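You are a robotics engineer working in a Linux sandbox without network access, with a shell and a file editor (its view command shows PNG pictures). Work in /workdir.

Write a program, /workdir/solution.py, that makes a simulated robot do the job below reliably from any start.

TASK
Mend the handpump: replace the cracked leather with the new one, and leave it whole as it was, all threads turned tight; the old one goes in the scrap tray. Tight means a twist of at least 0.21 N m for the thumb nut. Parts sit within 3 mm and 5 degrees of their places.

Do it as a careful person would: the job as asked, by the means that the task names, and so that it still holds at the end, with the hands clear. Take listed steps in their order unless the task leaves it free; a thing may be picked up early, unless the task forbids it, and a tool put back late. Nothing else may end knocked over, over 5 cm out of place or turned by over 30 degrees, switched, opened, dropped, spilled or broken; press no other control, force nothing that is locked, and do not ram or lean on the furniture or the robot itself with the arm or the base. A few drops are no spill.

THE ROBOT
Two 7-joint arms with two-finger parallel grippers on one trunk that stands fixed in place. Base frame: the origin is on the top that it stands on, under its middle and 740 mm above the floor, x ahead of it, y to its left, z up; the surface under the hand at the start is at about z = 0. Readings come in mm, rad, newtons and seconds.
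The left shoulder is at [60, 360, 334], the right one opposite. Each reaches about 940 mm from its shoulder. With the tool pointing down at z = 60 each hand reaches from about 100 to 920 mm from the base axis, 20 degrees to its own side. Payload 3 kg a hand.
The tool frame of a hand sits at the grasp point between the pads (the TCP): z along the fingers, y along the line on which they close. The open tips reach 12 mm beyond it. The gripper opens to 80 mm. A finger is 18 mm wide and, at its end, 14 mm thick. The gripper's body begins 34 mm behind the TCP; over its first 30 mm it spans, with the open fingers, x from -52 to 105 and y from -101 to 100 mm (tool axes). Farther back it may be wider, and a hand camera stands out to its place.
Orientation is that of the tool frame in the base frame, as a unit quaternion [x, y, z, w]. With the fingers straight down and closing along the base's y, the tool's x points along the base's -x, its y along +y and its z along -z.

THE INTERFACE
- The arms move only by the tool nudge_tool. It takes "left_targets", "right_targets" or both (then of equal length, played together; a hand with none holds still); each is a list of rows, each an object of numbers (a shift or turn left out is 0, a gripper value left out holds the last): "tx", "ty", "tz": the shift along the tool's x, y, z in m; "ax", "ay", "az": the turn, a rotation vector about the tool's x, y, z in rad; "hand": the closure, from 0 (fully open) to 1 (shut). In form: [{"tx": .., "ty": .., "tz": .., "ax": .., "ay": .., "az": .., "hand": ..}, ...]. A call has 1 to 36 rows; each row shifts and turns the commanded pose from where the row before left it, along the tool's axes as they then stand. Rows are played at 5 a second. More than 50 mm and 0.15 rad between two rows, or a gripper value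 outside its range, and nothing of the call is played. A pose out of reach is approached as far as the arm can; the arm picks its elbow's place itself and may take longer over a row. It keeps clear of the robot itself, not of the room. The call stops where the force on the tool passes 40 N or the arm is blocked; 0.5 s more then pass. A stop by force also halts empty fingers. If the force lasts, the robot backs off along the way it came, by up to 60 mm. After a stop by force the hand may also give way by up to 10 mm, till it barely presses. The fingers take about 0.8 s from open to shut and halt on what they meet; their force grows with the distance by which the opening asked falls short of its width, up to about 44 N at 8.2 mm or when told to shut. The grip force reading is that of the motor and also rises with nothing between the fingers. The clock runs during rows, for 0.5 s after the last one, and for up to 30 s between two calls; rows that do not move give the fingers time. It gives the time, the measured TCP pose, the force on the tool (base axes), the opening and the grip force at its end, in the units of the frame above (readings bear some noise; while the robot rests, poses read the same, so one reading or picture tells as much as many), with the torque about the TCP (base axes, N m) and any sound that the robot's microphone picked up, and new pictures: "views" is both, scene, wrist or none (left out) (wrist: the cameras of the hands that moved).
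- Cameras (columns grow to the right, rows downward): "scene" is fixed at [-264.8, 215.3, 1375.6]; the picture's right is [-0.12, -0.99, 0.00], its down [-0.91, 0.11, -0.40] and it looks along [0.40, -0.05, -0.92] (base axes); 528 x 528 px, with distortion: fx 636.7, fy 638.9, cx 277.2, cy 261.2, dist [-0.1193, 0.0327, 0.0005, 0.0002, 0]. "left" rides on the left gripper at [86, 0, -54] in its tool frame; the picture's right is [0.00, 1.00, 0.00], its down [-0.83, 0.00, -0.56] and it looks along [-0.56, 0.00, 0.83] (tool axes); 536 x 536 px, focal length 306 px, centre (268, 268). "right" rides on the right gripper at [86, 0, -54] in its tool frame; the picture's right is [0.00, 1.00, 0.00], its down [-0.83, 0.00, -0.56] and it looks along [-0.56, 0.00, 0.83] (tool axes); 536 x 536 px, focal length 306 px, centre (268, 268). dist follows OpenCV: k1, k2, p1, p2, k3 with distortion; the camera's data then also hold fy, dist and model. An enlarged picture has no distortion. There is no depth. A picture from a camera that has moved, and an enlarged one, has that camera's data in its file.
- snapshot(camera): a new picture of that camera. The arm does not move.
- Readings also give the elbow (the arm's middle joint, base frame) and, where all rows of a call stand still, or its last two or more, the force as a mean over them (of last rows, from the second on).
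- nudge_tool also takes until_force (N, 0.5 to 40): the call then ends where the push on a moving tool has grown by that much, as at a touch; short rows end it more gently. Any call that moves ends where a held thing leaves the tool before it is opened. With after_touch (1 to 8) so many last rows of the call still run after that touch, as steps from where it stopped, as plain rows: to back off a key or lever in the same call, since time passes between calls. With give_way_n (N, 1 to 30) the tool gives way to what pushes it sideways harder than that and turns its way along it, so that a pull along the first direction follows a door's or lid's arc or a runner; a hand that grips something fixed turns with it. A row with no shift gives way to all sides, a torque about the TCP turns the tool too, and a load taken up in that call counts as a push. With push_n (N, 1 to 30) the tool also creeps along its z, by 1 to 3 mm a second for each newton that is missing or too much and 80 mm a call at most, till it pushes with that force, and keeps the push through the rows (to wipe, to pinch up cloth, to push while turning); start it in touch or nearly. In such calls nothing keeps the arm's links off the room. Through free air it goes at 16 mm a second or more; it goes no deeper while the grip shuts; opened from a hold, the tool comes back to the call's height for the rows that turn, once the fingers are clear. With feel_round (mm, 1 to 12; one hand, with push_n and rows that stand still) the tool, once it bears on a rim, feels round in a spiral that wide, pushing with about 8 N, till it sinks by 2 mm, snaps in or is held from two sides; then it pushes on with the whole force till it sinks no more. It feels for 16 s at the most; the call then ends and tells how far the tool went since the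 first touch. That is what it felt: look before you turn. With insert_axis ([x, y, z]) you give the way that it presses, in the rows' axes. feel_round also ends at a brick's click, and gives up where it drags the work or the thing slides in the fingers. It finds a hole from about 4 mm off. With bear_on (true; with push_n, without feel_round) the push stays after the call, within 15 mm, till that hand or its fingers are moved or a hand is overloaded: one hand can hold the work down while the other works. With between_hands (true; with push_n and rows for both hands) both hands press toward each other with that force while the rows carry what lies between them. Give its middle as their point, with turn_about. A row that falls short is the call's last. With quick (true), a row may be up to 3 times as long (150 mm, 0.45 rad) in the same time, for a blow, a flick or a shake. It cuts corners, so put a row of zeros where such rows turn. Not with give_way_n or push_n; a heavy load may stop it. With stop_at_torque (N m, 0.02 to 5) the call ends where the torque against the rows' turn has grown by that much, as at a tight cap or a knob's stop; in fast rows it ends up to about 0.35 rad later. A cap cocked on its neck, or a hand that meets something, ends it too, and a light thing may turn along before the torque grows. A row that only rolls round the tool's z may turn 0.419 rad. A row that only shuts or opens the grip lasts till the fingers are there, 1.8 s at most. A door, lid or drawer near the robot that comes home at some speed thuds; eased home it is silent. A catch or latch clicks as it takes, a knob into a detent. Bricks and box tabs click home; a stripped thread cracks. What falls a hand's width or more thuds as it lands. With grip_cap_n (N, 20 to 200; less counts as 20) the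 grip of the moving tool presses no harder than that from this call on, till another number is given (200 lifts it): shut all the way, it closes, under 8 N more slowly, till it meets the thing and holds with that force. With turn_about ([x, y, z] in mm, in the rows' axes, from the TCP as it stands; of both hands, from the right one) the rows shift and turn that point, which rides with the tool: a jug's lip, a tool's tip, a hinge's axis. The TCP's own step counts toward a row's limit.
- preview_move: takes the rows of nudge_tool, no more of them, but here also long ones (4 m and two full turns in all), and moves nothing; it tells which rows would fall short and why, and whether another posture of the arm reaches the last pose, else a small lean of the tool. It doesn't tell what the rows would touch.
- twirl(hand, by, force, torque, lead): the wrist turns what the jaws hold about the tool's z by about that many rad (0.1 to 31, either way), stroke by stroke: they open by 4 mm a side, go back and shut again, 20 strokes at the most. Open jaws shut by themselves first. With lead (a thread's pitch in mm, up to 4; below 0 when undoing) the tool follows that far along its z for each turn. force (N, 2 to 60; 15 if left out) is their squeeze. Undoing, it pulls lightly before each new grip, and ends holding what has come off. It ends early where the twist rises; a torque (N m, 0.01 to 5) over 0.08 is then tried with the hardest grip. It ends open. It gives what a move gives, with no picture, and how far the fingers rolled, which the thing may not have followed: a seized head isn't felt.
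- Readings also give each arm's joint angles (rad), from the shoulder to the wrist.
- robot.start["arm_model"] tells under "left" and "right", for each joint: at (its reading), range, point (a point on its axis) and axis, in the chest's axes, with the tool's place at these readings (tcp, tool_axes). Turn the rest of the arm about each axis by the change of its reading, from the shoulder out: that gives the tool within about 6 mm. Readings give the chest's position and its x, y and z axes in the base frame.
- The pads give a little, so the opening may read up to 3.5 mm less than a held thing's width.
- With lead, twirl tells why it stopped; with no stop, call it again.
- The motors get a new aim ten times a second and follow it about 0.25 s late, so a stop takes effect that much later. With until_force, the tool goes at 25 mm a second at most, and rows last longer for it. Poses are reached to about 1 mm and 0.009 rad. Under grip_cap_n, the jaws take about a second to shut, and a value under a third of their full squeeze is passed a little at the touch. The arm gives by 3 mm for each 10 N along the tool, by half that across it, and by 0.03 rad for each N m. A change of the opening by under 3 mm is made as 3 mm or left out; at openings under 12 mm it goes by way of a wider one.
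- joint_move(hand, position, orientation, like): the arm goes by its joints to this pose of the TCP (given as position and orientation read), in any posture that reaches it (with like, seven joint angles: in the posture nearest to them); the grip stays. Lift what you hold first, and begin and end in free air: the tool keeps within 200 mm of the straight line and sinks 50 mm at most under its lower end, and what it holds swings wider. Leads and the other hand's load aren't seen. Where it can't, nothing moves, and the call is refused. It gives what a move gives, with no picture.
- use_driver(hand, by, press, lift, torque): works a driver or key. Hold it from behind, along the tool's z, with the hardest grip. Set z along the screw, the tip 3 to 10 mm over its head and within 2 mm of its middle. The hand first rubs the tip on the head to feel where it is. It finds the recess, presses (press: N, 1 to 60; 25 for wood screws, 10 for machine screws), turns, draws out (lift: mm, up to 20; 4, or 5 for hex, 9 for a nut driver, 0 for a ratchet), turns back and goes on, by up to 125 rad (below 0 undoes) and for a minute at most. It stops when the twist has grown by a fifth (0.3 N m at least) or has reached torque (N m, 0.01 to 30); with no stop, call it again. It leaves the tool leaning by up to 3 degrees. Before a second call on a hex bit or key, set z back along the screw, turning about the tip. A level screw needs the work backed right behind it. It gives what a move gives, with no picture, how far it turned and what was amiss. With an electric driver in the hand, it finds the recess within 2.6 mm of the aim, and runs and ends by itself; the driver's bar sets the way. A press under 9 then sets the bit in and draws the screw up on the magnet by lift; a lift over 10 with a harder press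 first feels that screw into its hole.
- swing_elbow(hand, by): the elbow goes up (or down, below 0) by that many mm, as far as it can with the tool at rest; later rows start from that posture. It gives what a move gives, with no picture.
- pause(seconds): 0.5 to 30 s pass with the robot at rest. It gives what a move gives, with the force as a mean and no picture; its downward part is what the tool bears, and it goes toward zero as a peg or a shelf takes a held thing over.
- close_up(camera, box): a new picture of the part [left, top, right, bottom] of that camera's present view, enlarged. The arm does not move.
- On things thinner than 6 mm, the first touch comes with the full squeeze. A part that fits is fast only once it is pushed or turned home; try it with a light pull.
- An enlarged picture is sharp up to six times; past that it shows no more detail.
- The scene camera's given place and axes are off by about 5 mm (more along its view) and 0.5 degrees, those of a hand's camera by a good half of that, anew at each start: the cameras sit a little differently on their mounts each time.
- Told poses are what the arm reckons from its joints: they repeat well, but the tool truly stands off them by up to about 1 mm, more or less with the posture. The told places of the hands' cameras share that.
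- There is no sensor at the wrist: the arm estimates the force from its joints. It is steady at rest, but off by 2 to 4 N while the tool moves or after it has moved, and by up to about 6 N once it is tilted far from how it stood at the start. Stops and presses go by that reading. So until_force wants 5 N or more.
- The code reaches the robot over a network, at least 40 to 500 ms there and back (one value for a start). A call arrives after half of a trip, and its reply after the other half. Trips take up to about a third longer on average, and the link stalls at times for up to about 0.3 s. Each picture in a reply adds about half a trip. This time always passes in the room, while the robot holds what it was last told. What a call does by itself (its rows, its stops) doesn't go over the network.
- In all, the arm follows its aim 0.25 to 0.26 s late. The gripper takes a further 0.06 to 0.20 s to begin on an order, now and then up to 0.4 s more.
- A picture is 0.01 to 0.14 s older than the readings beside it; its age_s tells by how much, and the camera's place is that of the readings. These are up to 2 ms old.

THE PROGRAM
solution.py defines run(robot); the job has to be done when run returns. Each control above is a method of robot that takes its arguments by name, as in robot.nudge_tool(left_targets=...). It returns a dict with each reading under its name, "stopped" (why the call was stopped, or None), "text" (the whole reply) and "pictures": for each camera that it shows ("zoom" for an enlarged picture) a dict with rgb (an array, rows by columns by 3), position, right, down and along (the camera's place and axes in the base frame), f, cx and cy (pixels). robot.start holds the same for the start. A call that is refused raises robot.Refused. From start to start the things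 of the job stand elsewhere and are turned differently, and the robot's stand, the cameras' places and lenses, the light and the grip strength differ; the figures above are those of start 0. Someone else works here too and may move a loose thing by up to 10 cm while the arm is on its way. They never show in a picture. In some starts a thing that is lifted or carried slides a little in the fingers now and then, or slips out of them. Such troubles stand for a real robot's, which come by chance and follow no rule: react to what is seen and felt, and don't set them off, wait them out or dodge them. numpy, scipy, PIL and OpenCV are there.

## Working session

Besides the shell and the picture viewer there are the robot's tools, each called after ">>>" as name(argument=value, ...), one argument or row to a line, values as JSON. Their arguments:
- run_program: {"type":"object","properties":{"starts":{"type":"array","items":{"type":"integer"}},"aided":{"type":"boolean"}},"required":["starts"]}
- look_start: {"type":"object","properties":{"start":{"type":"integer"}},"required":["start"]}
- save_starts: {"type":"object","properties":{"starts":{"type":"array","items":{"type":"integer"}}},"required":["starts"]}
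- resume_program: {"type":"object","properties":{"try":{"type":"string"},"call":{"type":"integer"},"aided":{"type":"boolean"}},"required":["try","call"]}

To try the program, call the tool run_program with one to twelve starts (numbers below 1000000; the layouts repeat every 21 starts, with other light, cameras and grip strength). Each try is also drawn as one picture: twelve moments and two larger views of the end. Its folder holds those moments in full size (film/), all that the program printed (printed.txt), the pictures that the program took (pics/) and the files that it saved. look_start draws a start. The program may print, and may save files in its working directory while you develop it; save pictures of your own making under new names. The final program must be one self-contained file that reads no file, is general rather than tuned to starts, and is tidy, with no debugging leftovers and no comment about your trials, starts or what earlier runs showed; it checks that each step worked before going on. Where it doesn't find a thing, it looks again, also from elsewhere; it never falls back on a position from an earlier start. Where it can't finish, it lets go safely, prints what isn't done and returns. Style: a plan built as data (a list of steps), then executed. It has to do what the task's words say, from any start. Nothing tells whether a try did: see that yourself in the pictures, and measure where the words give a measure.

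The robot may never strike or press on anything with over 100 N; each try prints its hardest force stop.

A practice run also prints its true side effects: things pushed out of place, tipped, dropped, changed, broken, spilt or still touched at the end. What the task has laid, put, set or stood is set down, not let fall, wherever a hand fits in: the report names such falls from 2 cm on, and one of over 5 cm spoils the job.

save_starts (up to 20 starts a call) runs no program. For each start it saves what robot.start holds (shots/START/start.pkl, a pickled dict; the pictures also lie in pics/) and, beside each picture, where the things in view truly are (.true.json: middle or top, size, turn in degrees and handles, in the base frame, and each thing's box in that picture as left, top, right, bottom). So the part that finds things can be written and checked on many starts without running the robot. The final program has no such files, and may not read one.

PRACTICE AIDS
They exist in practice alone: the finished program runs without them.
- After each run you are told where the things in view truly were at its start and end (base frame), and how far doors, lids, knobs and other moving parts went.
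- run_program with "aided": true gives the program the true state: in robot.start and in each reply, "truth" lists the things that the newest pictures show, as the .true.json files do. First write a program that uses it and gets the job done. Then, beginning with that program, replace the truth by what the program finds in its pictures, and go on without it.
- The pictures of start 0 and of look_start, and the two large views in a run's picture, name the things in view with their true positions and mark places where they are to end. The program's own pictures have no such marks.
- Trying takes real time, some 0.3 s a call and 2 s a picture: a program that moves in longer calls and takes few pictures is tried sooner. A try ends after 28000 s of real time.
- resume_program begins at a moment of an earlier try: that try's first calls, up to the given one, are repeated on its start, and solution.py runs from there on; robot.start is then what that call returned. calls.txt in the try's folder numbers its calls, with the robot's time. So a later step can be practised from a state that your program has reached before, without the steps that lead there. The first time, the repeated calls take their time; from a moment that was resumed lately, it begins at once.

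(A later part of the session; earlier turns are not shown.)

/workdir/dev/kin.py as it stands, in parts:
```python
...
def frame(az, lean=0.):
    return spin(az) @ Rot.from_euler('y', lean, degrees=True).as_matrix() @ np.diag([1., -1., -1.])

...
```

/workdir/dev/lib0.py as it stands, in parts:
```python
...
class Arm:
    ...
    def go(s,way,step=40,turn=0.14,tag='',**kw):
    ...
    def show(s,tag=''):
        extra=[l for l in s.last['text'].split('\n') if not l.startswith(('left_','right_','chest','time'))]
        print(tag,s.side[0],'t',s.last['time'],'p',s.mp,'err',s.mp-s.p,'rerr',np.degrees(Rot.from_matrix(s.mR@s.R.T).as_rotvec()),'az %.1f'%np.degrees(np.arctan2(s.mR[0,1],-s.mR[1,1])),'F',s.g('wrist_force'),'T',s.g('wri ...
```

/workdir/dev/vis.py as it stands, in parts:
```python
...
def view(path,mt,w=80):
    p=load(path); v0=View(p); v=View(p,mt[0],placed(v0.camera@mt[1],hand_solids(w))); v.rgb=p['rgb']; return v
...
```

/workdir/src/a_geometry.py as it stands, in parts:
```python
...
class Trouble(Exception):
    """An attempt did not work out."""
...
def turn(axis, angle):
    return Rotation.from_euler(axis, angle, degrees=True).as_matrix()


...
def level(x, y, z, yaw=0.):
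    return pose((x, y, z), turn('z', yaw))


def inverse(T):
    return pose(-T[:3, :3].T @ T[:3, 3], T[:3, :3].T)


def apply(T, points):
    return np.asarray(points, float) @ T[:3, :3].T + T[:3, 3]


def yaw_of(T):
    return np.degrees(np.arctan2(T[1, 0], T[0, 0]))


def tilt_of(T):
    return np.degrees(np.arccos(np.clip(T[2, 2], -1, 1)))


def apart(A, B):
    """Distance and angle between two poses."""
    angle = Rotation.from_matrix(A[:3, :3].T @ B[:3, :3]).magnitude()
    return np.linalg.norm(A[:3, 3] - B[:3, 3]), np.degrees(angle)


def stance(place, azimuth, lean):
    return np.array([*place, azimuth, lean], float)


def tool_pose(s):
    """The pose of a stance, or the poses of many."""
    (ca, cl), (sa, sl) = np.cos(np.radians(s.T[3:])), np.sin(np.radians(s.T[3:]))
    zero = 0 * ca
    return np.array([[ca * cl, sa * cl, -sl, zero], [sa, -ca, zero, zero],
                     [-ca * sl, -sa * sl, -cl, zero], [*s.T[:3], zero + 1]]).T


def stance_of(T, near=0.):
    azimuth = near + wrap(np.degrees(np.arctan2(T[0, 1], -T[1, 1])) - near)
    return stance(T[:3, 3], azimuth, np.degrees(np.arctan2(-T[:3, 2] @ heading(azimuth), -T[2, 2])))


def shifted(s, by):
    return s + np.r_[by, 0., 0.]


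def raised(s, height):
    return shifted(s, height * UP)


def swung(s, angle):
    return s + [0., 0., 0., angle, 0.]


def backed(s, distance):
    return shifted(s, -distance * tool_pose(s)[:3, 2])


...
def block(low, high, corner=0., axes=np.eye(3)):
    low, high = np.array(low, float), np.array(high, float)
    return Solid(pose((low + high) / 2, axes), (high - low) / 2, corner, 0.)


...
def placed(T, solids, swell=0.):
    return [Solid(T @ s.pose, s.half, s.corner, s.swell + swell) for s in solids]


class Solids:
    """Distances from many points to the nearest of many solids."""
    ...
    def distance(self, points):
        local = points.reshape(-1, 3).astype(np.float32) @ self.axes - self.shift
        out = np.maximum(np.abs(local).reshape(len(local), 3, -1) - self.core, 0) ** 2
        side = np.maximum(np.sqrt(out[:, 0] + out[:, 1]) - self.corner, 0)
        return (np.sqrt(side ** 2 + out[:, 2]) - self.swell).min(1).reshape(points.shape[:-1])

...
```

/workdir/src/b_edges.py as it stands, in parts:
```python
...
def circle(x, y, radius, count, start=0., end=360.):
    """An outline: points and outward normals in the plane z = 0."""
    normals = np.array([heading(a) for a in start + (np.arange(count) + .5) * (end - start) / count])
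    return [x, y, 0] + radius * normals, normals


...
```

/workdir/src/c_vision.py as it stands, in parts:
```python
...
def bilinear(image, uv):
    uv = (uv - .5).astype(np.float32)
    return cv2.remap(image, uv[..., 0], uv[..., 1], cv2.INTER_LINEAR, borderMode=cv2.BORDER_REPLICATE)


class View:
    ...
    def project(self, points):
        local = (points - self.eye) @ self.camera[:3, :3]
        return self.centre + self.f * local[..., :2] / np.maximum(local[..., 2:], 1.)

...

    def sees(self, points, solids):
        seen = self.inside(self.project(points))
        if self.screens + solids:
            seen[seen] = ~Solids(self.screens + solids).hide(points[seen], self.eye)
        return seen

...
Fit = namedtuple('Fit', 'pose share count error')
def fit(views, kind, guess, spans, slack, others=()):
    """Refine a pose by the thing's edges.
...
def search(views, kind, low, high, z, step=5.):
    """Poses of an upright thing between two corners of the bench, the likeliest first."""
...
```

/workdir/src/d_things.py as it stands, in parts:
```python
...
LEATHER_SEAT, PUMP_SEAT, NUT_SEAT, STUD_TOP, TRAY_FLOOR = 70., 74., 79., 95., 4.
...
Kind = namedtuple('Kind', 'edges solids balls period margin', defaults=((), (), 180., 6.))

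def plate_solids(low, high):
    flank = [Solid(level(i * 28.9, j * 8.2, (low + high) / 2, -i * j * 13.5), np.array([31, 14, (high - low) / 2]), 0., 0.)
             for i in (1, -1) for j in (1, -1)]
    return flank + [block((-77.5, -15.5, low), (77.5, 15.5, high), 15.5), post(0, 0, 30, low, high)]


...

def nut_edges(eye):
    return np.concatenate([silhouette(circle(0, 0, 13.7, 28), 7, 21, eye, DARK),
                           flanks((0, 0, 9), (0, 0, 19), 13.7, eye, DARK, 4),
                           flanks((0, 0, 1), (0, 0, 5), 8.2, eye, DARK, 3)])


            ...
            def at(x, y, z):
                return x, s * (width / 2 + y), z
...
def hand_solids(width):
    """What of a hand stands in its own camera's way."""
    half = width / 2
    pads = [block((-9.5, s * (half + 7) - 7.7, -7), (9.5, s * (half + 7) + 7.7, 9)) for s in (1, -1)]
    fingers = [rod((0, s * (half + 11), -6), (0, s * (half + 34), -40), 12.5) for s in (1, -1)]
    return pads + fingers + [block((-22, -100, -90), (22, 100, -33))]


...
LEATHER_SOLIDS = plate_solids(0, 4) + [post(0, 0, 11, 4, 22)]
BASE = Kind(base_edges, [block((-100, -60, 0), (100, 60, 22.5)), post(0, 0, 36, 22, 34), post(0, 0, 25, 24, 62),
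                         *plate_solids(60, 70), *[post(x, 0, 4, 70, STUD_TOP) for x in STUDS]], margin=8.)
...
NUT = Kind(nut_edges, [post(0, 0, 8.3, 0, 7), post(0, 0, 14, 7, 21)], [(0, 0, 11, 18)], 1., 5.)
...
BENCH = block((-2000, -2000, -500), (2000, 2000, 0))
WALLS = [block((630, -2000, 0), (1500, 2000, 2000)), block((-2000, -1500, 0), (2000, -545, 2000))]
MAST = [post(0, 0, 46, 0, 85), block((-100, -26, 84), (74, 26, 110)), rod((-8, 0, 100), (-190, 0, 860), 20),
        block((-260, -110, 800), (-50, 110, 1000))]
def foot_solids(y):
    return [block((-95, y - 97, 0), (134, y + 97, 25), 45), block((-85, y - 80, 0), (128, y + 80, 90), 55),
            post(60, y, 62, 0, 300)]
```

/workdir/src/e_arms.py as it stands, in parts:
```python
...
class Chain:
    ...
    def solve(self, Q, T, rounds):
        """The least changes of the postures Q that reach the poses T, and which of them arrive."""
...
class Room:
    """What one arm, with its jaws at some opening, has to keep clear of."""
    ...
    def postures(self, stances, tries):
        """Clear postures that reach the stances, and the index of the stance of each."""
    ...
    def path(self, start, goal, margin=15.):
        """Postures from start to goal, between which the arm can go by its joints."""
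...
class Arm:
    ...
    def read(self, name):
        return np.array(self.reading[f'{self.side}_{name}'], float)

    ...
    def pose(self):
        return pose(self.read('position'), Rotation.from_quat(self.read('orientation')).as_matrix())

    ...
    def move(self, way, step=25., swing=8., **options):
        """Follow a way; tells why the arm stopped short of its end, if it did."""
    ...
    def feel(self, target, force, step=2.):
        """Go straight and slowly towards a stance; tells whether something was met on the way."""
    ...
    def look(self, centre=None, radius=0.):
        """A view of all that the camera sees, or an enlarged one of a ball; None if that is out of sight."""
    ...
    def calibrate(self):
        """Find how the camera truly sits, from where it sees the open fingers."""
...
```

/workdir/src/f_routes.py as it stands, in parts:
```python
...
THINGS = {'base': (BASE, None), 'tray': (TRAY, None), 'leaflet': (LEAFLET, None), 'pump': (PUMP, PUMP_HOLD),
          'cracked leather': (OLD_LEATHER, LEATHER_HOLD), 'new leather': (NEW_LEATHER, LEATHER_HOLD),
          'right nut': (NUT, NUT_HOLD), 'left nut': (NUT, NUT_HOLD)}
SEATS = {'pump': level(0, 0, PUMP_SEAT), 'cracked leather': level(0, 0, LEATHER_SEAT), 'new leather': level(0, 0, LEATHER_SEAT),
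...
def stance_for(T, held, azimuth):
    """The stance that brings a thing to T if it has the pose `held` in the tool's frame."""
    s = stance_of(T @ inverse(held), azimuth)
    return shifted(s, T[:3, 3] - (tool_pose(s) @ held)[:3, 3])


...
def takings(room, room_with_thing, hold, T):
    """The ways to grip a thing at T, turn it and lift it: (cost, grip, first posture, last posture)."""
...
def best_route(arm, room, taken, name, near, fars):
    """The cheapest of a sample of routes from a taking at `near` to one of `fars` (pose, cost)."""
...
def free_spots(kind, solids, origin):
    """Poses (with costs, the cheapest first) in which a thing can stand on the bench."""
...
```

```bash
cd /workdir; python3 - <<'E'
s=open('/workdir/src/d_things.py').read()
s=s.replace('''def plate_solids(low, high):''','''def about(kind, pivot):
    """The same kind of thing with its origin at `pivot`."""
    back = inverse(pivot)

    def edges(eye):
        rows = kind.edges(apply(pivot, eye))
        return np.c_[apply(back, rows[:, :3]), rows[:, 3:6] @ pivot[:3, :3], rows[:, 6:9] @ pivot[:3, :3], rows[:, 9]]
    return Kind(edges, placed(back, kind.solids))


def plate_solids(low, high):''')
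s=s.replace('''def nut_edges(eye):''','''def hinge_side(view, T):
    """Above 0 if a leather's flap has its hinge toward y: the dark cut is then on the other side."""
    darkness = []
    for middle in (90, 270):
        points, normals = circle(0, 0, 19.7, 12, middle - 24, middle + 24)
        line = apply(T, points[:, None] + np.linspace(-4, 4, 33)[:, None] * normals[:, None] + 4 * UP)
        seen = view.sees(line[:, 16] + UP, placed(T, LEATHER_SOLIDS))
        profile = bilinear(view.channels[..., 0].copy(), view.project(line))[seen]
        darkness.append(np.median(np.median(profile, 1) - profile.min(1)) if seen.sum() > 3 else .2)
    return darkness[1] - darkness[0]


def nut_edges(eye):''')
open('/workdir/src/d_things.py','w').write(s)
E
cat > src/g_job.py <<'E'


# ----------------------------------------------------------------------------------------- the job

PITCH, THREAD = 1.25, 7.5
TIGHT, WANTED_TWIST = .21, .36
FOUND = .55
ON_BENCH = (6, 6, 0, 0, 0, 5), (5, 5, .01, .01, .01, 4)


def merit(found):
    return found.share * found.count


class Job:
    """The arms, where the things are, and the steps."""

    def __init__(self, robot):
        self.arms = [Arm(robot, side) for side in SIDES]
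        self.random = np.random.default_rng(0)
        self.at = {}
        self.turns = {}
        self.holding = None

    # What is where

    def other(self, arm):
        return self.arms[arm is self.arms[0]]

    def seat(self, name):
        return self.at['base'] @ SEATS[name]

    def seated(self, name):
        if name not in SEATS or name not in self.at:
            return False
        off = inverse(self.seat(name)) @ self.at[name]
        return np.linalg.norm(off[:2, 3]) < 8 and -5 < off[2, 3] < 12

    def shift_base(self, T):
        change = T @ inverse(self.at['base'])
        for name in [name for name in self.at if self.seated(name)] + ['base']:
            self.at[name] = change @ self.at[name]

    def solids(self, *but):
        return MAST + [s for name, T in self.at.items() if name not in but for s in placed(T, THINGS[name][0].solids)]

    def screens(self, *but):
        return self.solids(*but) + [s for arm in self.arms for s in foot_solids(arm.chain.points[0, 1])]

    def room(self, arm, opening, but=None, more=()):
        other = self.other(arm)
        robot = foot_solids(other.chain.points[0, 1]) + placed(np.eye(4), other.chain.solids(other.joints), 15.)
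        unknown = [] if 'leaflet' in self.at else [block((140, -2000, 0), (2000, 2000, 275))]
        return Room(arm.chain, [BENCH, *WALLS, *robot, *unknown, *more, *self.solids(but)], opening, self.random)

    def travel(self, arm, posture):
        arm.travel(self.room(arm, arm.width).path(arm.joints, posture))

    def rest(self):
        for arm in self.arms:
            if np.abs(arm.joints - REST).max() > .05:
                self.travel(arm, REST)

    # Looking

    def fit_upright(self, views, name, guess, wider=1.):
        """A level thing's pose in whichever of the views shows it best."""
        kind = THINGS[name][0]
        spans, slack = np.array(ON_BENCH, float) * wider
        if kind is NUT:
            spans[5], slack[5] = 0., .01
        fits = [fit([view], kind, guess, spans, slack, self.screens(name)) for view in views if view]
        return max(fits, key=merit, default=Fit(guess, 0., 0, None))

    def examine(self, arms, name, guess, wider=1.):
        """Fit a thing in enlarged pictures; of a loose leather, also tell which way its hinge points."""
        points = apply(guess, THINGS[name][0].edges(1e6 * UP)[:, :3])
        centre = (points.min(0) + points.max(0)) / 2
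        views = [arm.look(centre, np.linalg.norm(points - centre, axis=1).max() + 14 * wider) for arm in arms]
        found = self.fit_upright(views, name, guess, wider)
        if name == 'new leather' and sum(hinge_side(view, found.pose) for view in views if view) < -.05:
            return found._replace(pose=found.pose @ level(0, 0, 0, 180))
        return found

    def seek(self, name, arms, views):
        """Search the whole bench for a thing."""
        kind = THINGS[name][0]
        known, inner = Solids(self.screens(name)), kind.edges(1e6 * UP)[:, :3] * [.85, .85, 1]
        guesses = [T for T in search(views, kind, (-100, -560), (640, 560), 0.)
                   if (known.distance(apply(T, inner)) > 0).mean() > .95]
        for rough in sorted((self.fit_upright(views, name, T, 1.5) for T in guesses[:5]), key=merit, reverse=True)[:2]:
            found = self.examine(arms, name, rough.pose) if rough.share > .4 else rough
            if found.share > FOUND and found.count > 14:
                self.at[name] = found.pose
                return True
        return False

    def survey(self, names):
        """Check from the resting arms that things are where they were, and search for those that are not."""
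        self.rest()
        views = [arm.look() for arm in self.arms]
        for name in names:
            if name in self.at:
                found = self.fit_upright(views, name, self.at[name])
                if self.seated(name) or found.share > FOUND or found.count == 0:
                    continue
                if self.examine(self.arms, name, self.at[name]).share > FOUND:
                    continue
            if not self.seek(name, self.arms, views) and not self.look_around(name):
                raise Trouble(f'the {name} is not to be seen')

    def look_around(self, name):
        """Search for a thing from other places over the bench."""
        for arm, sign in zip(self.arms, (1, -1)):
            for x, y in ((290, 100), (200, 20), (460, 150), (420, 380)):
                room = self.room(arm, arm.width)
                Q, _ = room.postures(np.array([stance((x, sign * y, 400), 180, -25)]), 20)
                if len(Q):
                    self.travel(arm, Q[np.linalg.norm(Q - REST, axis=1).argmin()])
                    if self.seek(name, [arm], [arm.look()]):
                        self.rest()
                        return True
            self.rest()
        return False

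    def see_held(self, arm, name, held, views):
        """The pose of a held thing in the tool's frame, as the views show it."""
        kind, hold = THINGS[name]
        T = arm.pose @ held
        pivot = level(0, 0, hold.height, arm.stance[3] - yaw_of(T))
        spin = 0 if kind is NUT else 5
        found = fit(views, about(kind, pivot), T @ pivot, (5, 0, 5, 0, 6, spin), (2, .7, 1.5, .6, 2, .01 + spin / 2), self.screens(name))
        if found.share < .45:
            raise Trouble(f'the {name} is not seen in the hand')
        return inverse(arm.pose) @ found.pose @ inverse(pivot)

    # Handling

    def route(self, name, near, fars):
        kind, hold = THINGS[name]
        for _ in range(3):
            routes = []
            for arm in self.arms:
                room = self.room(arm, hold.opening, name)
                taken = takings(room, self.room(arm, hold.opening, name, placed(near, kind.solids)), hold, near)
                routes += [r for r in [best_route(arm, room, taken, name, near, fars)] if r]
            if routes:
                return min(routes, key=lambda r: r.cost)
        raise Trouble(f'neither arm has a way to carry the {name}')

    def reach_for(self, arm, name, end):
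        """Bring the open jaws round a thing; returns the stance, and the thing's pose in the tool's frame."""
        hold = THINGS[name][1]
        held = inverse(tool_pose(end.grip)) @ end.pose
        arm.go([hold.opening])
        self.travel(arm, end.posture)
        arm.stance = stance_of(arm.aim, end.gate[3])
        found = self.examine([arm], name, end.pose)
        if found.share < FOUND or apart(found.pose, end.pose)[1] > 20:
            raise Trouble(f'the {name} is not where it was')
        grip = stance_for(found.pose, held, end.grip[3])
        arm.go([backed(grip, GATE - 15)])
        if arm.feel(grip, 12., step=5.):
            arm.move([end.gate])
            raise Trouble(f'the fingers met something on the way to the {name}')
        if not self.seated(name):
            self.at[name] = found.pose
        return grip, inverse(arm.pose) @ found.pose

    def check_grip(self, arm, name):
        if abs(arm.width - THINGS[name][1].width) > 4.5:
            raise Trouble(f'the jaws do not hold the {name}')

    def carry(self, arm, name, held, source, goal, onto_studs=False):
        """Lift the gripped thing, carry it over, set it down at the goal's pose and keep hold of it."""
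        self.check_grip(arm, name)
        self.holding = arm, name
        hold = THINGS[name][1]
        if arm.feel(raised(arm.stance, min(source.lifted[2] - arm.stance[2], 26)), 25., step=4.):
            raise Trouble(f'the {name} does not come free')
        arm.go([source.lifted, source.over, goal.over, goal.lifted], step=18., swing=6.)
        self.check_grip(arm, name)
        held = self.see_held(arm, name, held, [arm.look(apply(arm.pose @ held, 10 * UP), 45 if hold is NUT_HOLD else 200)])
        if onto_studs:
            return self.thread_on(arm, name, held, goal)
        target = stance_for(goal.pose, held, goal.grip[3])
        arm.go([raised(target, 14)])
        if not arm.feel(raised(target, -5), 8.) or arm.pose[2, 3] > target[2] + 4:
            raise Trouble(f'the {name} did not come to rest')
        self.at[name] = level(*(arm.pose @ held)[:2, 3], goal.pose[2, 3], yaw_of(goal.pose))
        return held

    def sight_over_studs(self, arm, name, held):
        """Measure the base and the held thing in the same pictures, so that the cameras' errors cancel."""
        centre = apply(self.at['base'], 60 * UP)
        own, far = arm.look(), self.other(arm).look(centre, 135)
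        screens = self.screens(name, 'base') + placed(arm.pose @ held, THINGS[name][0].solids)
        found = fit([own], BASE, self.at['base'], (4, 4, 0, 0, 0, 0), (2, 2, .3, .01, .01, .5), screens)
        if found.share > FOUND:
            self.shift_base(found.pose)
        views = [own]
        if far:
            far.screens += placed(arm.pose, hand_solids(arm.width)) + arm.chain.solids(arm.joints)[1:]
            found = fit([far], BASE, self.at['base'], (8, 8, 0, 0, 0, 0), (5, 5, .3, .01, .01, .5), screens)
            if found.share > FOUND and found.count > 30:
                far.shift(self.at['base'] @ inverse(found.pose))
                views.append(far)
        return self.see_held(arm, name, held, views)

    def thread_on(self, arm, name, held, goal):
        """Lower the held thing over the studs."""
        is_nut = THINGS[name][0] is NUT
        clear = STUD_TOP - SEATS[name][2, 3]
        rests = THREAD if is_nut else 0.

        def over_seat(height):
            return stance_for(pose(height * UP) @ self.seat(name), held, goal.grip[3])
        for dither in ((0, 0), (0, 0), (1.3, 0), (-1.3, 0), (0, 1.3), (0, -1.3), (2.4, 0), (-2.4, 0)):
            arm.go([over_seat(clear + 5)], step=10.)
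            self.check_grip(arm, name)
            held = self.sight_over_studs(arm, name, held)
            aside = turn('z', goal.grip[3]) @ [*dither, 0]
            arm.go([shifted(over_seat(clear + 3), aside)], step=5.)
            for force in (8., 14.):
                met = arm.feel(shifted(over_seat(rests - 4), aside), force)
                height = (inverse(self.seat(name)) @ arm.pose @ held)[2, 3]
                if met and height < rests + 3:
                    self.at[name] = self.seat(name) @ pose(rests * UP)
                    return held
                if height > clear - 3:
                    break
            arm.go([raised(arm.stance, clear + 5 - height)], step=5.)
        raise Trouble(f'the {name} does not go over the studs')

    def let_go(self, arm, name):
        opening = THINGS[name][1].opening
        self.holding = None
        arm.go([opening, opening, backed(arm.stance, GATE)], step=15.)

    # The nuts

    def feel_centre(self, arm, name, s, half):
        """Grip a nut on its stud from two sides; each grip draws the hand to the nut's middle."""
        lines = []
        for angle in (half, -half):
            arm.go([NUT_HOLD.opening, swung(s, angle), swung(s, angle), 0., 0.])
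            self.check_grip(arm, name)
            lines.append([*arm.pose[:2, 1], arm.pose[:2, 1] @ arm.pose[:2, 3]])
        lines = np.array(lines)
        return np.r_[np.linalg.solve(lines[:, :2], lines[:, 2]), s[2:]]

    def comes_up(self, arm, way):
        """Follow a way that ends gripping a nut, and pull lightly; tells whether the nut came along."""
        pulled = raised(way[-1], 3.)
        arm.go([*way, pulled, pulled, pulled], swing=8.5)
        return arm.pose[2, 3] > way[-1][2] + 1.6

    def unscrew(self, arm, name, s, half):
        s = self.feel_centre(arm, name, s, half)
        turns, way = self.turns.get(name, 0.), []
        while turns < 12:
            start = raised(swung(s, -half), min(THREAD, PITCH * turns))
            way += [NUT_HOLD.opening, start, start] if way else [start]
            turns += half / 180
            end = raised(swung(s, half), min(THREAD, PITCH * turns))
            free = self.comes_up(arm, way + [0., end])
            self.check_grip(arm, name)
            self.turns[name] = turns
            if free:
                return inverse(tool_pose(end)) @ level(*s[:2], end[2] - NUT_HOLD.height, yaw_of(self.seat(name)) + end[3] - s[3])
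            way = [end]
        raise Trouble(f'the {name} does not come off')

    def tighten(self, arm, name, s, half):
        """Run a nut down stroke by stroke, the last ones in short turns while the twist is watched."""
        s = self.feel_centre(arm, name, s, half)
        left, free_running, twist = self.turns[name], [], 0.
        while left > -3:
            start = raised(swung(s, half), np.clip(PITCH * left, 0, THREAD))
            left -= half / 180
            end = raised(swung(s, -half), np.clip(PITCH * left, 0, THREAD) - .7)
            arm.go([NUT_HOLD.opening, start, start, 0.] + [end] * (left > 1.3), swing=8.5)
            self.check_grip(arm, name)
            if left > 1.3:
                continue
            readings = []
            for k, step in enumerate(np.linspace(start, end, 7)[1:]):
                arm.go([step, step, step])
                readings.append(arm.read('wrist_torque')[2])
                twist = readings[k] - np.mean([r[k] for r in free_running[:2]]) if len(free_running) > 1 else 0.
                if twist > WANTED_TWIST:
                    return twist
            free_running.append(readings)
        return twist

    # The steps

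    def find_things(self):
        self.rest()
        for arm in self.arms:
            arm.calibrate()
        self.survey(['base'])
        views = [arm.look() for arm in self.arms]
        self.at['base'] = max((self.at['base'] @ level(0, 0, 0, yaw) for yaw in (0, 180)),
                              key=lambda T: merit(self.fit_upright(views, 'pump', T @ SEATS['pump'])))
        for name in ('pump', 'cracked leather', 'right nut', 'left nut'):
            self.at[name] = self.seat(name)
        self.survey(['tray', 'new leather', 'leaflet'])

    def take_off(self, name, destination):
        """Take a part from the base to the tray, or to a free spot on the bench."""
        kind = THINGS[name][0]
        if destination == 'tray':
            fars = [(self.at['tray'] @ level(0, 0, TRAY_FLOOR, yaw), 0.) for yaw in (0, 180)]
        else:
            fars = free_spots(kind, self.screens(), self.at[name])
        route = self.route(name, self.at[name], fars)
        arm = route.arm
        grip, held = self.reach_for(arm, name, route.near)
        if kind is NUT:
            held = self.unscrew(arm, name, grip, route.half)
            held = inverse(tool_pose(route.near.grip)) @ route.near.pose
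        else:
            arm.go([0., 0.])
        self.carry(arm, name, held, route.near, route.far)
        self.let_go(arm, name)

    def put_on(self, name):
        """Bring a part from the bench onto the base, and turn it tight if it is a nut."""
        kind = THINGS[name][0]
        yaws = range(0, 360, 10) if kind is NUT else [0]
        route = self.route(name, self.seat(name), [(self.at[name] @ level(0, 0, 0, yaw), 0.) for yaw in yaws])
        arm = route.arm
        _, held = self.reach_for(arm, name, route.far)
        arm.go([0., 0.])
        held = self.carry(arm, name, held, route.far, route.near, onto_studs=True)
        if kind is NUT:
            resting = self.at[name]
            arm.go([stance_for(resting @ level(0, 0, -1.5, -route.half), held, arm.stance[3])])
            twist = self.tighten_from(arm, name, route)
            print(f'{name}: twist {twist:.2f} N m')
        self.let_go(arm, name)

    def tighten_from(self, arm, name, route):
        s = stance((*self.at[name][:2, 3], route.near.grip[2]), *route.near.grip[3:])
        s = self.feel_centre(arm, name, raised(s, THREAD), route.half)
        twist = self.tighten(arm, name, raised(s, -THREAD), route.half)
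        arm.go([NUT_HOLD.opening, raised(s, -THREAD)])
        self.at[name] = self.seat(name)
        return twist


PLAN = [
    ('find the things', Job.find_things),
    ('take off the right nut', Job.take_off, 'right nut', 'bench'),
    ('take off the left nut', Job.take_off, 'left nut', 'bench'),
    ('lift off the pump', Job.take_off, 'pump', 'bench'),
    ('put the cracked leather in the scrap tray', Job.take_off, 'cracked leather', 'tray'),
    ('lay the new leather on the base', Job.put_on, 'new leather'),
    ('put the pump back', Job.put_on, 'pump'),
    ('screw on the left nut', Job.put_on, 'left nut'),
    ('screw on the right nut', Job.put_on, 'right nut'),
]


def run(robot):
    job = Job(robot)
    for title, step, *arguments in PLAN:
        step(job, *arguments)
        job.survey([name for name in job.at if name != 'base'])
E
python3 - <<'E'
s=open('/workdir/src/c_vision.py').read()
s=s.replace('''    def sees(self, points, solids):''','''    def shift(self, change):
        self.camera = change @ self.camera
        self.eye = self.camera[:3, 3]

    def sees(self, points, solids):''')
open('/workdir/src/c_vision.py','w').write(s)
s=open('/workdir/src/g_job.py').read()
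s=s.replace('''        s = self.feel_centre(arm, name, s, half)
        left, free_running''','''        left, free_running''')
open('/workdir/src/g_job.py','w').write(s)
E
cat shots/0/pics/000_right.true.json | head -c 600; echo; cat dev/summ.py | head -30; ls runs/007_start0 runs/007_start0/film | head -30
```

```text
{"time_s": 0.0, "things": [{"name": "new leather", "centre": [138.0, -95.0, 11.0], "size": [155.0, 60.0, 22.0], "yaw": 149.0, "tilt": 0, "foot_top_z": [0.0, 22.0]}, {"name": "brass pump", "centre": [197.0, 80.0, 156.0], "size": [155.0, 180.0, 164.0], "yaw": -90.0, "tilt": 0, "foot_top_z": [74.0, 238.0]}, {"name": "thumb nut", "centre": [186.0, 142.0, 89.0], "size": [28.0, 27.0, 21.0], "yaw": -90.0, "tilt": 0, "foot_top_z": [79.0, 100.0]}, {"name": "thumb nut", "centre": [186.0, 18.0, 89.0], "size": [28.0, 27.0, 21.0], "yaw": -90.0, "tilt": 0, "foot_top_z": [79.0, 100.0]}, {"name": "cracked lea
import pickle,json,glob
import numpy as np
from PIL import Image, ImageDraw
for i in range(23):
    s=pickle.load(open(f'shots/{i}/start.pkl','rb'))
    th={}
    for c in ['scene','left','right']:
        for t in json.load(open(f'shots/{i}/pics/000_{c}.true.json'))['things']:
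            th[(t['name'],tuple(t.get('centre',t.get('top'))))]=t
    print('---',i,s['left_position'],s['right_position'],s['chest position'],s['pictures']['scene']['position'], s['arm_model']['left']['point'][0])
    for k,t in sorted(th.items()):
        if k[0]!='scrap': print('   ',k,t['size'],t['yaw'],t.get('tilt'),t.get('foot_top_z'), t.get('handles',''))
for g in range(4):
    im=Image.new('RGB',(528*3,528*2))
    for j in range(6):
        i=g*6+j
        s=pickle.load(open(f'shots/{i}/start.pkl','rb'))
        a=Image.fromarray(s['pictures']['scene']['rgb']); ImageDraw.Draw(a).text((5,5),str(i),fill=(255,255,0))
        im.paste(a,((j%3)*528,(j//3)*528))
    im.save(f'dev/m{g}.png')
runs/007_start0:
calls.txt
film.png
printed.txt
solution.pyls: cannot access 'runs/007_start0/film': No such file or directory
```

```bash
cd /workdir; cat > dev/harness.py <<'E'


# ======================================================================== practice harness (dev only)
import pickle, base64, traceback, time as _time, functools
np.set_printoptions(precision=2, suppress=True, linewidth=220)
_log = open('log.txt', 'w'); _looks = []; _S = dict(n=0, job=None, truth=None)
def LOG(*a):
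    print(*a, file=_log, flush=True)
def P(T):
    return '(%.1f %.1f %.1f y%.1f t%.1f)' % (*T[:3, 3], yaw_of(T), tilt_of(T))
def brief(x):
    if isinstance(x, Fit): return '%s share %.2f n %d' % (P(x.pose), x.share, x.count)
    if isinstance(x, Route): return 'Route %s c%.1f half %g near %s far %s' % (x.arm.side, x.cost, x.half, x.near.grip, x.far.grip)
    if isinstance(x, Arm): return x.side
    if isinstance(x, np.ndarray): return P(x) if x.shape == (4, 4) else str(x)
    if isinstance(x, (str, float, int, bool)) or x is None: return str(x)
    if isinstance(x, tuple) and not hasattr(x, '_fields'): return ' '.join(map(brief, x))
    return '.'
class Spy:
    def __init__(s, robot):
        s.r = robot; s.start = robot.start; s.Refused = robot.Refused
    def __getattr__(s, name):
        def call(**k):
            try:
                r = getattr(s.r, name)(**k)
            except s.Refused as e:
                _S['n'] += 1; LOG('#%d REFUSED' % _S['n'], name, e); raise
            _S['n'] += 1; _S['truth'] = r.get('truth')
            side = k.get('hand') or k.get('camera') or ('left' if 'left_targets' in k else 'right' if 'right_targets' in k else None)
            extra = [l[:200] for l in r['text'].split('\n') if l and not l.startswith(('left_', 'right_', 'chest', 'time', 'left joints', 'right joints', 'truth'))]
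            line = '#%d %s %s t%s' % (_S['n'], name[:5], side and side[0], r.get('time'))
            if name in ('nudge_tool', 'joint_move'):
                T = pose(r[side + '_position'], Rotation.from_quat(r[side + '_orientation']).as_matrix())
                a = _S['job'].arms[side == 'right']
                line += ' r%d %s' % (len(k.get(side + '_targets', [])), stance_of(T))
                if name == 'nudge_tool':
                    line += ' e%s lag%.2f' % (T[:3, 3] - a.aim[:3, 3], Rotation.from_matrix(T[:3, :3] @ a.aim[:3, :3].T).as_rotvec(degrees=True)[2])
                line += ' F%s Tz%.2f w%.1f g%.0f' % (np.array(r[side + '_wrist_force']), r[side + '_wrist_torque'][2], r[side + '_gripper_width'], r[side + '_grasp_force'])
            if name in ('snapshot', 'close_up'):
                extra = [e for e in extra if 'sound' in e]
                line += ' ' + ' '.join('%s%s y%s t%s' % (t['name'][:7], t['centre'], t['yaw'], t.get('tilt')) for t in r.get('truth') or [] if 'centre' in t and t['name'] != 'pump leaflet')
            LOG(line, extra or '')
            return r
        return call
def _traced(f):
    @functools.wraps(f)
    def g(self, *a, **k):
        t = _time.process_time()
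        try:
            r = f(self, *a, **k)
        except Trouble as e:
            LOG('   !!', f.__name__, brief(a), '->', e); raise
        more = ' abs ' + P(a[0].pose @ r) if f.__name__ in ('see_held',) else ''
        LOG('   >', f.__name__, brief(a), '->', brief(r) + more, '[%.1fs]' % (_time.process_time() - t))
        return r
    return g
for _n in TRACE:
    if hasattr(Job, _n): setattr(Job, _n, _traced(getattr(Job, _n)))
_fit = fit
def fit(views, kind, guess, *a, **k):
    r = _fit(views, kind, guess, *a, **k)
    import sys
    who = sys._getframe(1).f_code.co_name
    if who not in ('<listcomp>', 'fit_upright'): LOG('      fit', who, len(views), brief(r), 'moved', (inverse(guess) @ r.pose)[:3, 3], 'err', r.error)
    return r
_look = Arm.look
def look(self, *a, **k):
    v = _look(self, *a, **k)
    if v:
        j = _S['job']
        _looks.append(dict(n=_S['n'], side=self.side, pose=self.pose, width=self.width, q=self.joints, error=self.mount_error, at=dict(j.at), truth=_S['truth']))
        pickle.dump(_looks, open('looks.pkl', 'wb'))
    return v
Arm.look = look
_init = Job.__init__
def init(self, robot):
    _init(self, robot); _S['job'] = self
    if RESUME:
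        st = pickle.loads(base64.b64decode(RESUME)); _S['n'] = st['n']
        self.__dict__.update(st['job'])
        for arm, d in zip(self.arms, st['arms']): arm.__dict__.update(d)
Job.__init__ = init
def _marked(i, step):
    @functools.wraps(step)
    def g(job, *a):
        st = dict(n=_S['n'], step=i, job={k: v for k, v in job.__dict__.items() if k not in ('arms', 'holding')}, start=job.arms[0].robot.start,
                  arms=[{k: getattr(x, k) for k in ('aim', 'stance', 'mount', 'mount_error')} for x in job.arms])
        st['start'] = {k: v for k, v in st['start'].items() if k in ('arm_model', 'chest position')}
        if not job.holding: pickle.dump(st, open('state_%d_%d.pkl' % (i, _S['n']), 'wb'))
        LOG('=== step', i, a, 'after call', _S['n'])
        return step(job, *a)
    return g
PLAN = [(p[0], _marked(i, p[1]), *p[2:]) for i, p in enumerate(PLAN)]
if RESUME:
    _st = pickle.loads(base64.b64decode(RESUME)); PLAN = PLAN[_st['step']:]
if STEPS: PLAN = [p for p in PLAN if p[0] in STEPS] if isinstance(STEPS, list) else PLAN[:STEPS]
_run = run
def run(robot):
    spy = Spy(robot)
    if RESUME:
        spy.start = dict(_st['start'], **robot.start)
        if len(spy.start.get('pictures') or {}) < 2 or 'left' not in spy.start['pictures']:
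            spy.start['pictures'] = {s: robot.snapshot(camera=s)['pictures'][s] for s in SIDES}
            _st['n'] += 2; globals()['RESUME'] = base64.b64encode(pickle.dumps(_st))
    try:
        _run(spy)
    except Exception:
        LOG(traceback.format_exc()); print(traceback.format_exc()[-500:])
E
cat > dev/build.py <<'E'
import sys,glob,base64
# usage: build.py final | dev [state.pkl|-] [steps]
src=''.join(open(f).read() for f in sorted(glob.glob('/workdir/src/*.py')))
if sys.argv[1]!='final':
    res=base64.b64encode(open(sys.argv[2],'rb').read()).decode() if len(sys.argv)>2 and sys.argv[2]!='-' else None
    steps=eval(sys.argv[3]) if len(sys.argv)>3 else None
    src+="\nRESUME=%r\nSTEPS=%r\nTRACE='examine seek see_held route reach_for carry thread_on feel_centre unscrew tighten look_around recover'.split()\n"%(res,steps)
    if len(sys.argv)>4: src+=open(sys.argv[4]).read()
    src+=open('/workdir/dev/harness.py').read()
open('/workdir/solution.py','w').write(src); compile(src,'s','exec'); print(len(src.split('\n')),'lines')
E
python3 dev/build.py dev - 1
```

```text
1428 lines
```

>>> run_program(
  starts=[0,1,4],
  aided=true,
)

```text
start 0: the program ran to its end; ended at 37 s after 29 calls; force stops 0; side effects: none; picture: runs/010_start0/film.png
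truly, at the start (base frame, mm): new leather middle [138.0, -95.0, 11.0], turned 149.0 degrees; brass pump middle [197.0, 80.0, 156.0], turned -90.0 degrees; thumb nut middle [186.0, 142.0, 89.0], turned -90.0 degrees; thumb nut middle [186.0, 18.0, 89.0], turned -90.0 degrees; cracked leather middle [186.0, 80.0, 81.0], turned -90.0 degrees; scrap top [272.0, 355.0, 4.0], turned -116.0 degrees; pump leaflet middle [488.0, -112.0, 133.0], turned -85.0 degrees; scrap tray middle [272.0, 355.0, 16.0], turned -116.0 degrees
truly, at the end (base frame, mm): new leather middle [138.0, -95.0, 11.0], turned 149.0 degrees; brass pump middle [197.0, 80.0, 156.0], turned -90.0 degrees; thumb nut middle [186.0, 142.0, 89.0], turned -90.0 degrees; thumb nut middle [186.0, 18.0, 89.0], turned -90.0 degrees; cracked leather middle [186.0, 80.0, 81.0], turned -90.0 degrees; scrap top [272.0, 355.0, 4.0], turned -116.0 degrees

start 1: the program ran to its end; ended at 30 s after 23 calls; force stops 0; side effects: none; picture: runs/010_start1/film.png
truly, at the start (base frame, mm): new leather middle [120.0, -231.0, 11.0], turned -6.0 degrees; brass pump middle [197.0, -70.0, 156.0], turned -90.0 degrees; thumb nut middle [186.0, -8.0, 89.0], turned -90.0 degrees; thumb nut middle [186.0, -132.0, 89.0], turned -90.0 degrees; cracked leather middle [186.0, -70.0, 81.0], turned -90.0 degrees; scrap top [185.0, 143.0, 4.0], turned -94.0 degrees; pump leaflet middle [518.0, -236.0, 133.0], turned -86.0 degrees
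truly, at the end (base frame, mm): new leather middle [120.0, -231.0, 11.0], turned -6.0 degrees; brass pump middle [197.0, -70.0, 156.0], turned -90.0 degrees; thumb nut middle [186.0, -8.0, 89.0], turned -90.0 degrees; thumb nut middle [186.0, -132.0, 89.0], turned -90.0 degrees; cracked leather middle [186.0, -70.0, 81.0], turned -90.0 degrees; scrap top [185.0, 143.0, 4.0], turned -94.0 degrees; pump leaflet middle [518.0, -236.0, 133.0], turned -86.0 degrees

start 4: the program ran to its end; ended at 32 s after 34 calls; force stops 0; side effects: none; picture: runs/010_start4/film.png
truly, at the start (base frame, mm): new leather middle [255.0, -247.0, 11.0], turned -87.0 degrees; brass pump middle [197.0, 30.0, 156.0], turned -90.0 degrees; thumb nut middle [186.0, 92.0, 89.0], turned -90.0 degrees; thumb nut middle [186.0, -32.0, 89.0], turned -90.0 degrees; scrap top [360.0, 238.0, 4.0], turned -86.0 degrees; pump leaflet middle [475.0, -181.0, 133.0], turned -88.0 degrees; scrap tray middle [360.0, 238.0, 16.0], turned -86.0 degrees
truly, at the end (base frame, mm): new leather middle [255.0, -247.0, 11.0], turned -87.0 degrees; brass pump middle [197.0, 30.0, 156.0], turned -90.0 degrees; thumb nut middle [186.0, 92.0, 89.0], turned -90.0 degrees; thumb nut middle [186.0, -32.0, 89.0], turned -90.0 degrees; cracked leather middle [186.0, 30.0, 81.0], turned -90.0 degrees; scrap top [360.0, 238.0, 4.0], turned -86.0 degrees; pump leaflet middle [475.0, -181.0, 133.0], turned -88.0 degrees
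```

```bash
cd /workdir; ls runs/010_start0; for i in 0 1 4; do grep -E "seek|examine|!!|Trace|Error|fit " runs/010_start$i/log.txt | cut -c1-170; echo; done; grep -E "^#" runs/010_start0/log.txt | head -8 | cut -c1-250
```

```text
calls.txt
film
film.png
log.txt
looks.pkl
pics
printed.txt
solution.py
state_0_0.pkl
      fit calibrate 1 (302.9 301.5 469.2 y170.6 t145.7) share 1.00 n 96 moved [-6.13  0.16  0.47] err [0.07 0.1  0.05 0.13 0.26 0.22]
      fit calibrate 1 (296.9 -303.0 479.9 y-170.2 t145.6) share 1.00 n 96 moved [ 4.42  1.   -6.21] err [0.06 0.11 0.04 0.13 0.25 0.21]
   > examine . base (185.9 84.4 -0.0 y89.7 t0.0) -> (186.8 79.2 -0.0 y90.0 t0.0) share 0.51 n 60 [0.2s]
   > examine . base (270.9 356.3 -0.0 y64.4 t0.0) -> (276.4 352.7 0.0 y64.3 t0.0) share 0.37 n 44 [0.2s]
   > seek base . . -> False [2.8s]
   > examine . base (186.6 80.4 0.0 y90.5 t0.0) -> (186.1 79.4 0.0 y89.9 t0.0) share 0.65 n 78 [0.1s]
   > seek base . . -> True [1.5s]
   > examine . tray (275.2 355.6 -0.0 y64.3 t0.0) -> (272.9 354.5 -0.0 y64.4 t0.0) share 1.00 n 62 [0.1s]
   > seek tray . . -> True [2.1s]
   > examine . new leather (136.5 -94.1 -0.0 y149.4 t0.0) -> (136.1 -93.8 -0.0 y149.3 t0.0) share 0.89 n 88 [0.2s]
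   > seek new leather . . -> True [1.8s]
   > examine . leaflet (488.7 -111.5 0.0 y-84.7 t0.0) -> (488.9 -111.4 0.0 y-84.7 t0.0) share 0.83 n 109 [0.2s]
   > seek leaflet . . -> True [4.4s]

      fit calibrate 1 (296.9 301.8 473.8 y170.1 t145.9) share 1.00 n 96 moved [ 0.88 -0.75 -0.33] err [0.06 0.1  0.05 0.13 0.26 0.21]
      fit calibrate 1 (296.9 -300.0 471.3 y-169.8 t145.7) share 1.00 n 96 moved [-0.32  1.29  2.21] err [0.07 0.1  0.05 0.14 0.26 0.21]
   > examine . base (185.5 -72.6 0.0 y90.9 t0.0) -> (186.1 -69.2 0.0 y89.8 t0.0) share 0.59 n 70 [0.2s]
   > seek base . . -> True [2.9s]
   > examine . tray (186.4 141.3 -0.0 y86.1 t0.0) -> (184.4 142.4 -0.0 y86.1 t0.0) share 0.89 n 55 [0.1s]
   > seek tray . . -> True [2.7s]
   > examine . new leather (119.8 -230.7 -0.0 y173.9 t0.0) -> (119.2 -230.6 -0.0 y-6.1 t0.0) share 0.78 n 77 [0.2s]
   > seek new leather . . -> True [2.1s]
   > examine . leaflet (517.6 -238.1 0.0 y-86.2 t0.0) -> (517.9 -238.4 0.0 y-86.2 t0.0) share 0.74 n 81 [0.2s]
   > seek leaflet . . -> True [4.3s]

      fit calibrate 1 (293.1 303.8 472.2 y170.1 t145.5) share 1.00 n 96 moved [3.98 1.47 1.89] err [0.06 0.1  0.05 0.14 0.26 0.21]
      fit calibrate 1 (299.5 -300.8 473.4 y-169.9 t145.5) share 1.00 n 96 moved [-1.69  1.25 -0.97] err [0.07 0.1  0.05 0.13 0.26 0.21]
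   > examine . base (186.3 33.2 0.0 y89.6 t0.0) -> (186.3 31.9 0.0 y90.0 t0.0) share 0.51 n 59 [0.2s]
   > examine . base (359.5 246.1 0.0 y94.2 t0.0) -> (359.8 246.7 0.0 y94.0 t0.0) share 0.41 n 47 [0.2s]
   > seek base . . -> False [2.9s]
   > examine . base (190.2 30.4 0.0 y89.5 t0.0) -> (189.9 30.8 0.0 y90.3 t0.0) share 0.55 n 66 [0.1s]
   > seek base . . -> False [1.3s]
   > examine . base (189.9 30.7 0.0 y89.7 t0.0) -> (190.8 30.8 0.0 y90.2 t0.0) share 0.68 n 81 [0.1s]
   > seek base . . -> True [1.5s]
   > examine . tray (359.7 245.3 -0.0 y94.8 t0.0) -> (362.9 241.0 -0.0 y94.1 t0.0) share 0.65 n 40 [0.1s]
   > seek tray . . -> True [2.3s]
   > examine . new leather (256.1 -246.3 -0.0 y92.5 t0.0) -> (256.2 -246.9 -0.0 y-87.5 t0.0) share 0.97 n 96 [0.2s]
   > seek new leather . . -> True [2.0s]
   > examine . leaflet (476.8 -180.1 0.0 y-87.4 t0.0) -> (477.0 -179.9 0.0 y-87.5 t0.0) share 0.87 n 103 [0.2s]
   > seek leaflet . . -> True [4.5s]

#1 joint l t1.9 r0 [ 297.8   302.1   472.6  -179.57  -30.82] F[0.9 1.4 0.5] Tz0.11 w80.1 g0 
#2 joint r t3.9 r0 [ 463.7  -173.    377.8   178.62  -15.8 ] F[-1.6 -0.1  0.7] Tz0.14 w80.1 g0 
#3 joint r t5.8 r0 [ 297.6  -301.6   472.4   179.62  -30.88] F[-0.6  0.5  1.4] Tz0.02 w80.1 g0 
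#4 nudge l t7.1 r2 [ 297.8   302.4   472.5  -179.54  -30.84] e[ 0.05  0.39 -0.39] lag0.28 F[1.1 1.4 0.6] Tz0.08 w80.1 g0 
#5 snaps l tNone new lea[138.0, -95.0, 11.0] y149.0 t0 brass p[197.0, 80.0, 156.0] y-90.0 t0 thumb n[186.0, 142.0, 89.0] y-90.0 t0 thumb n[186.0, 18.0, 89.0] y-90.0 t0 cracked[186.0, 80.0, 81.0] y-90.0 t0 
#6 nudge r t8.9 r2 [ 297.7  -301.5   472.4   179.75  -30.96] e[ 0.02  0.16 -0.45] lag-0.05 F[-0.5  0.5  1.5] Tz0.03 w80.1 g0 
#7 snaps r tNone new lea[138.0, -95.0, 11.0] y149.0 t0 brass p[197.0, 80.0, 156.0] y-90.0 t0 thumb n[186.0, 142.0, 89.0] y-90.0 t0 thumb n[186.0, 18.0, 89.0] y-90.0 t0 cracked[186.0, 80.0, 81.0] y-90.0 t0 
#8 snaps l tNone new lea[138.0, -95.0, 11.0] y149.0 t0 brass p[197.0, 80.0, 156.0] y-90.0 t0 thumb n[186.0, 142.0, 89.0] y-90.0 t0 thumb n[186.0, 18.0, 89.0] y-90.0 t0 cracked[186.0, 80.0, 81.0] y-90.0 t0 
```

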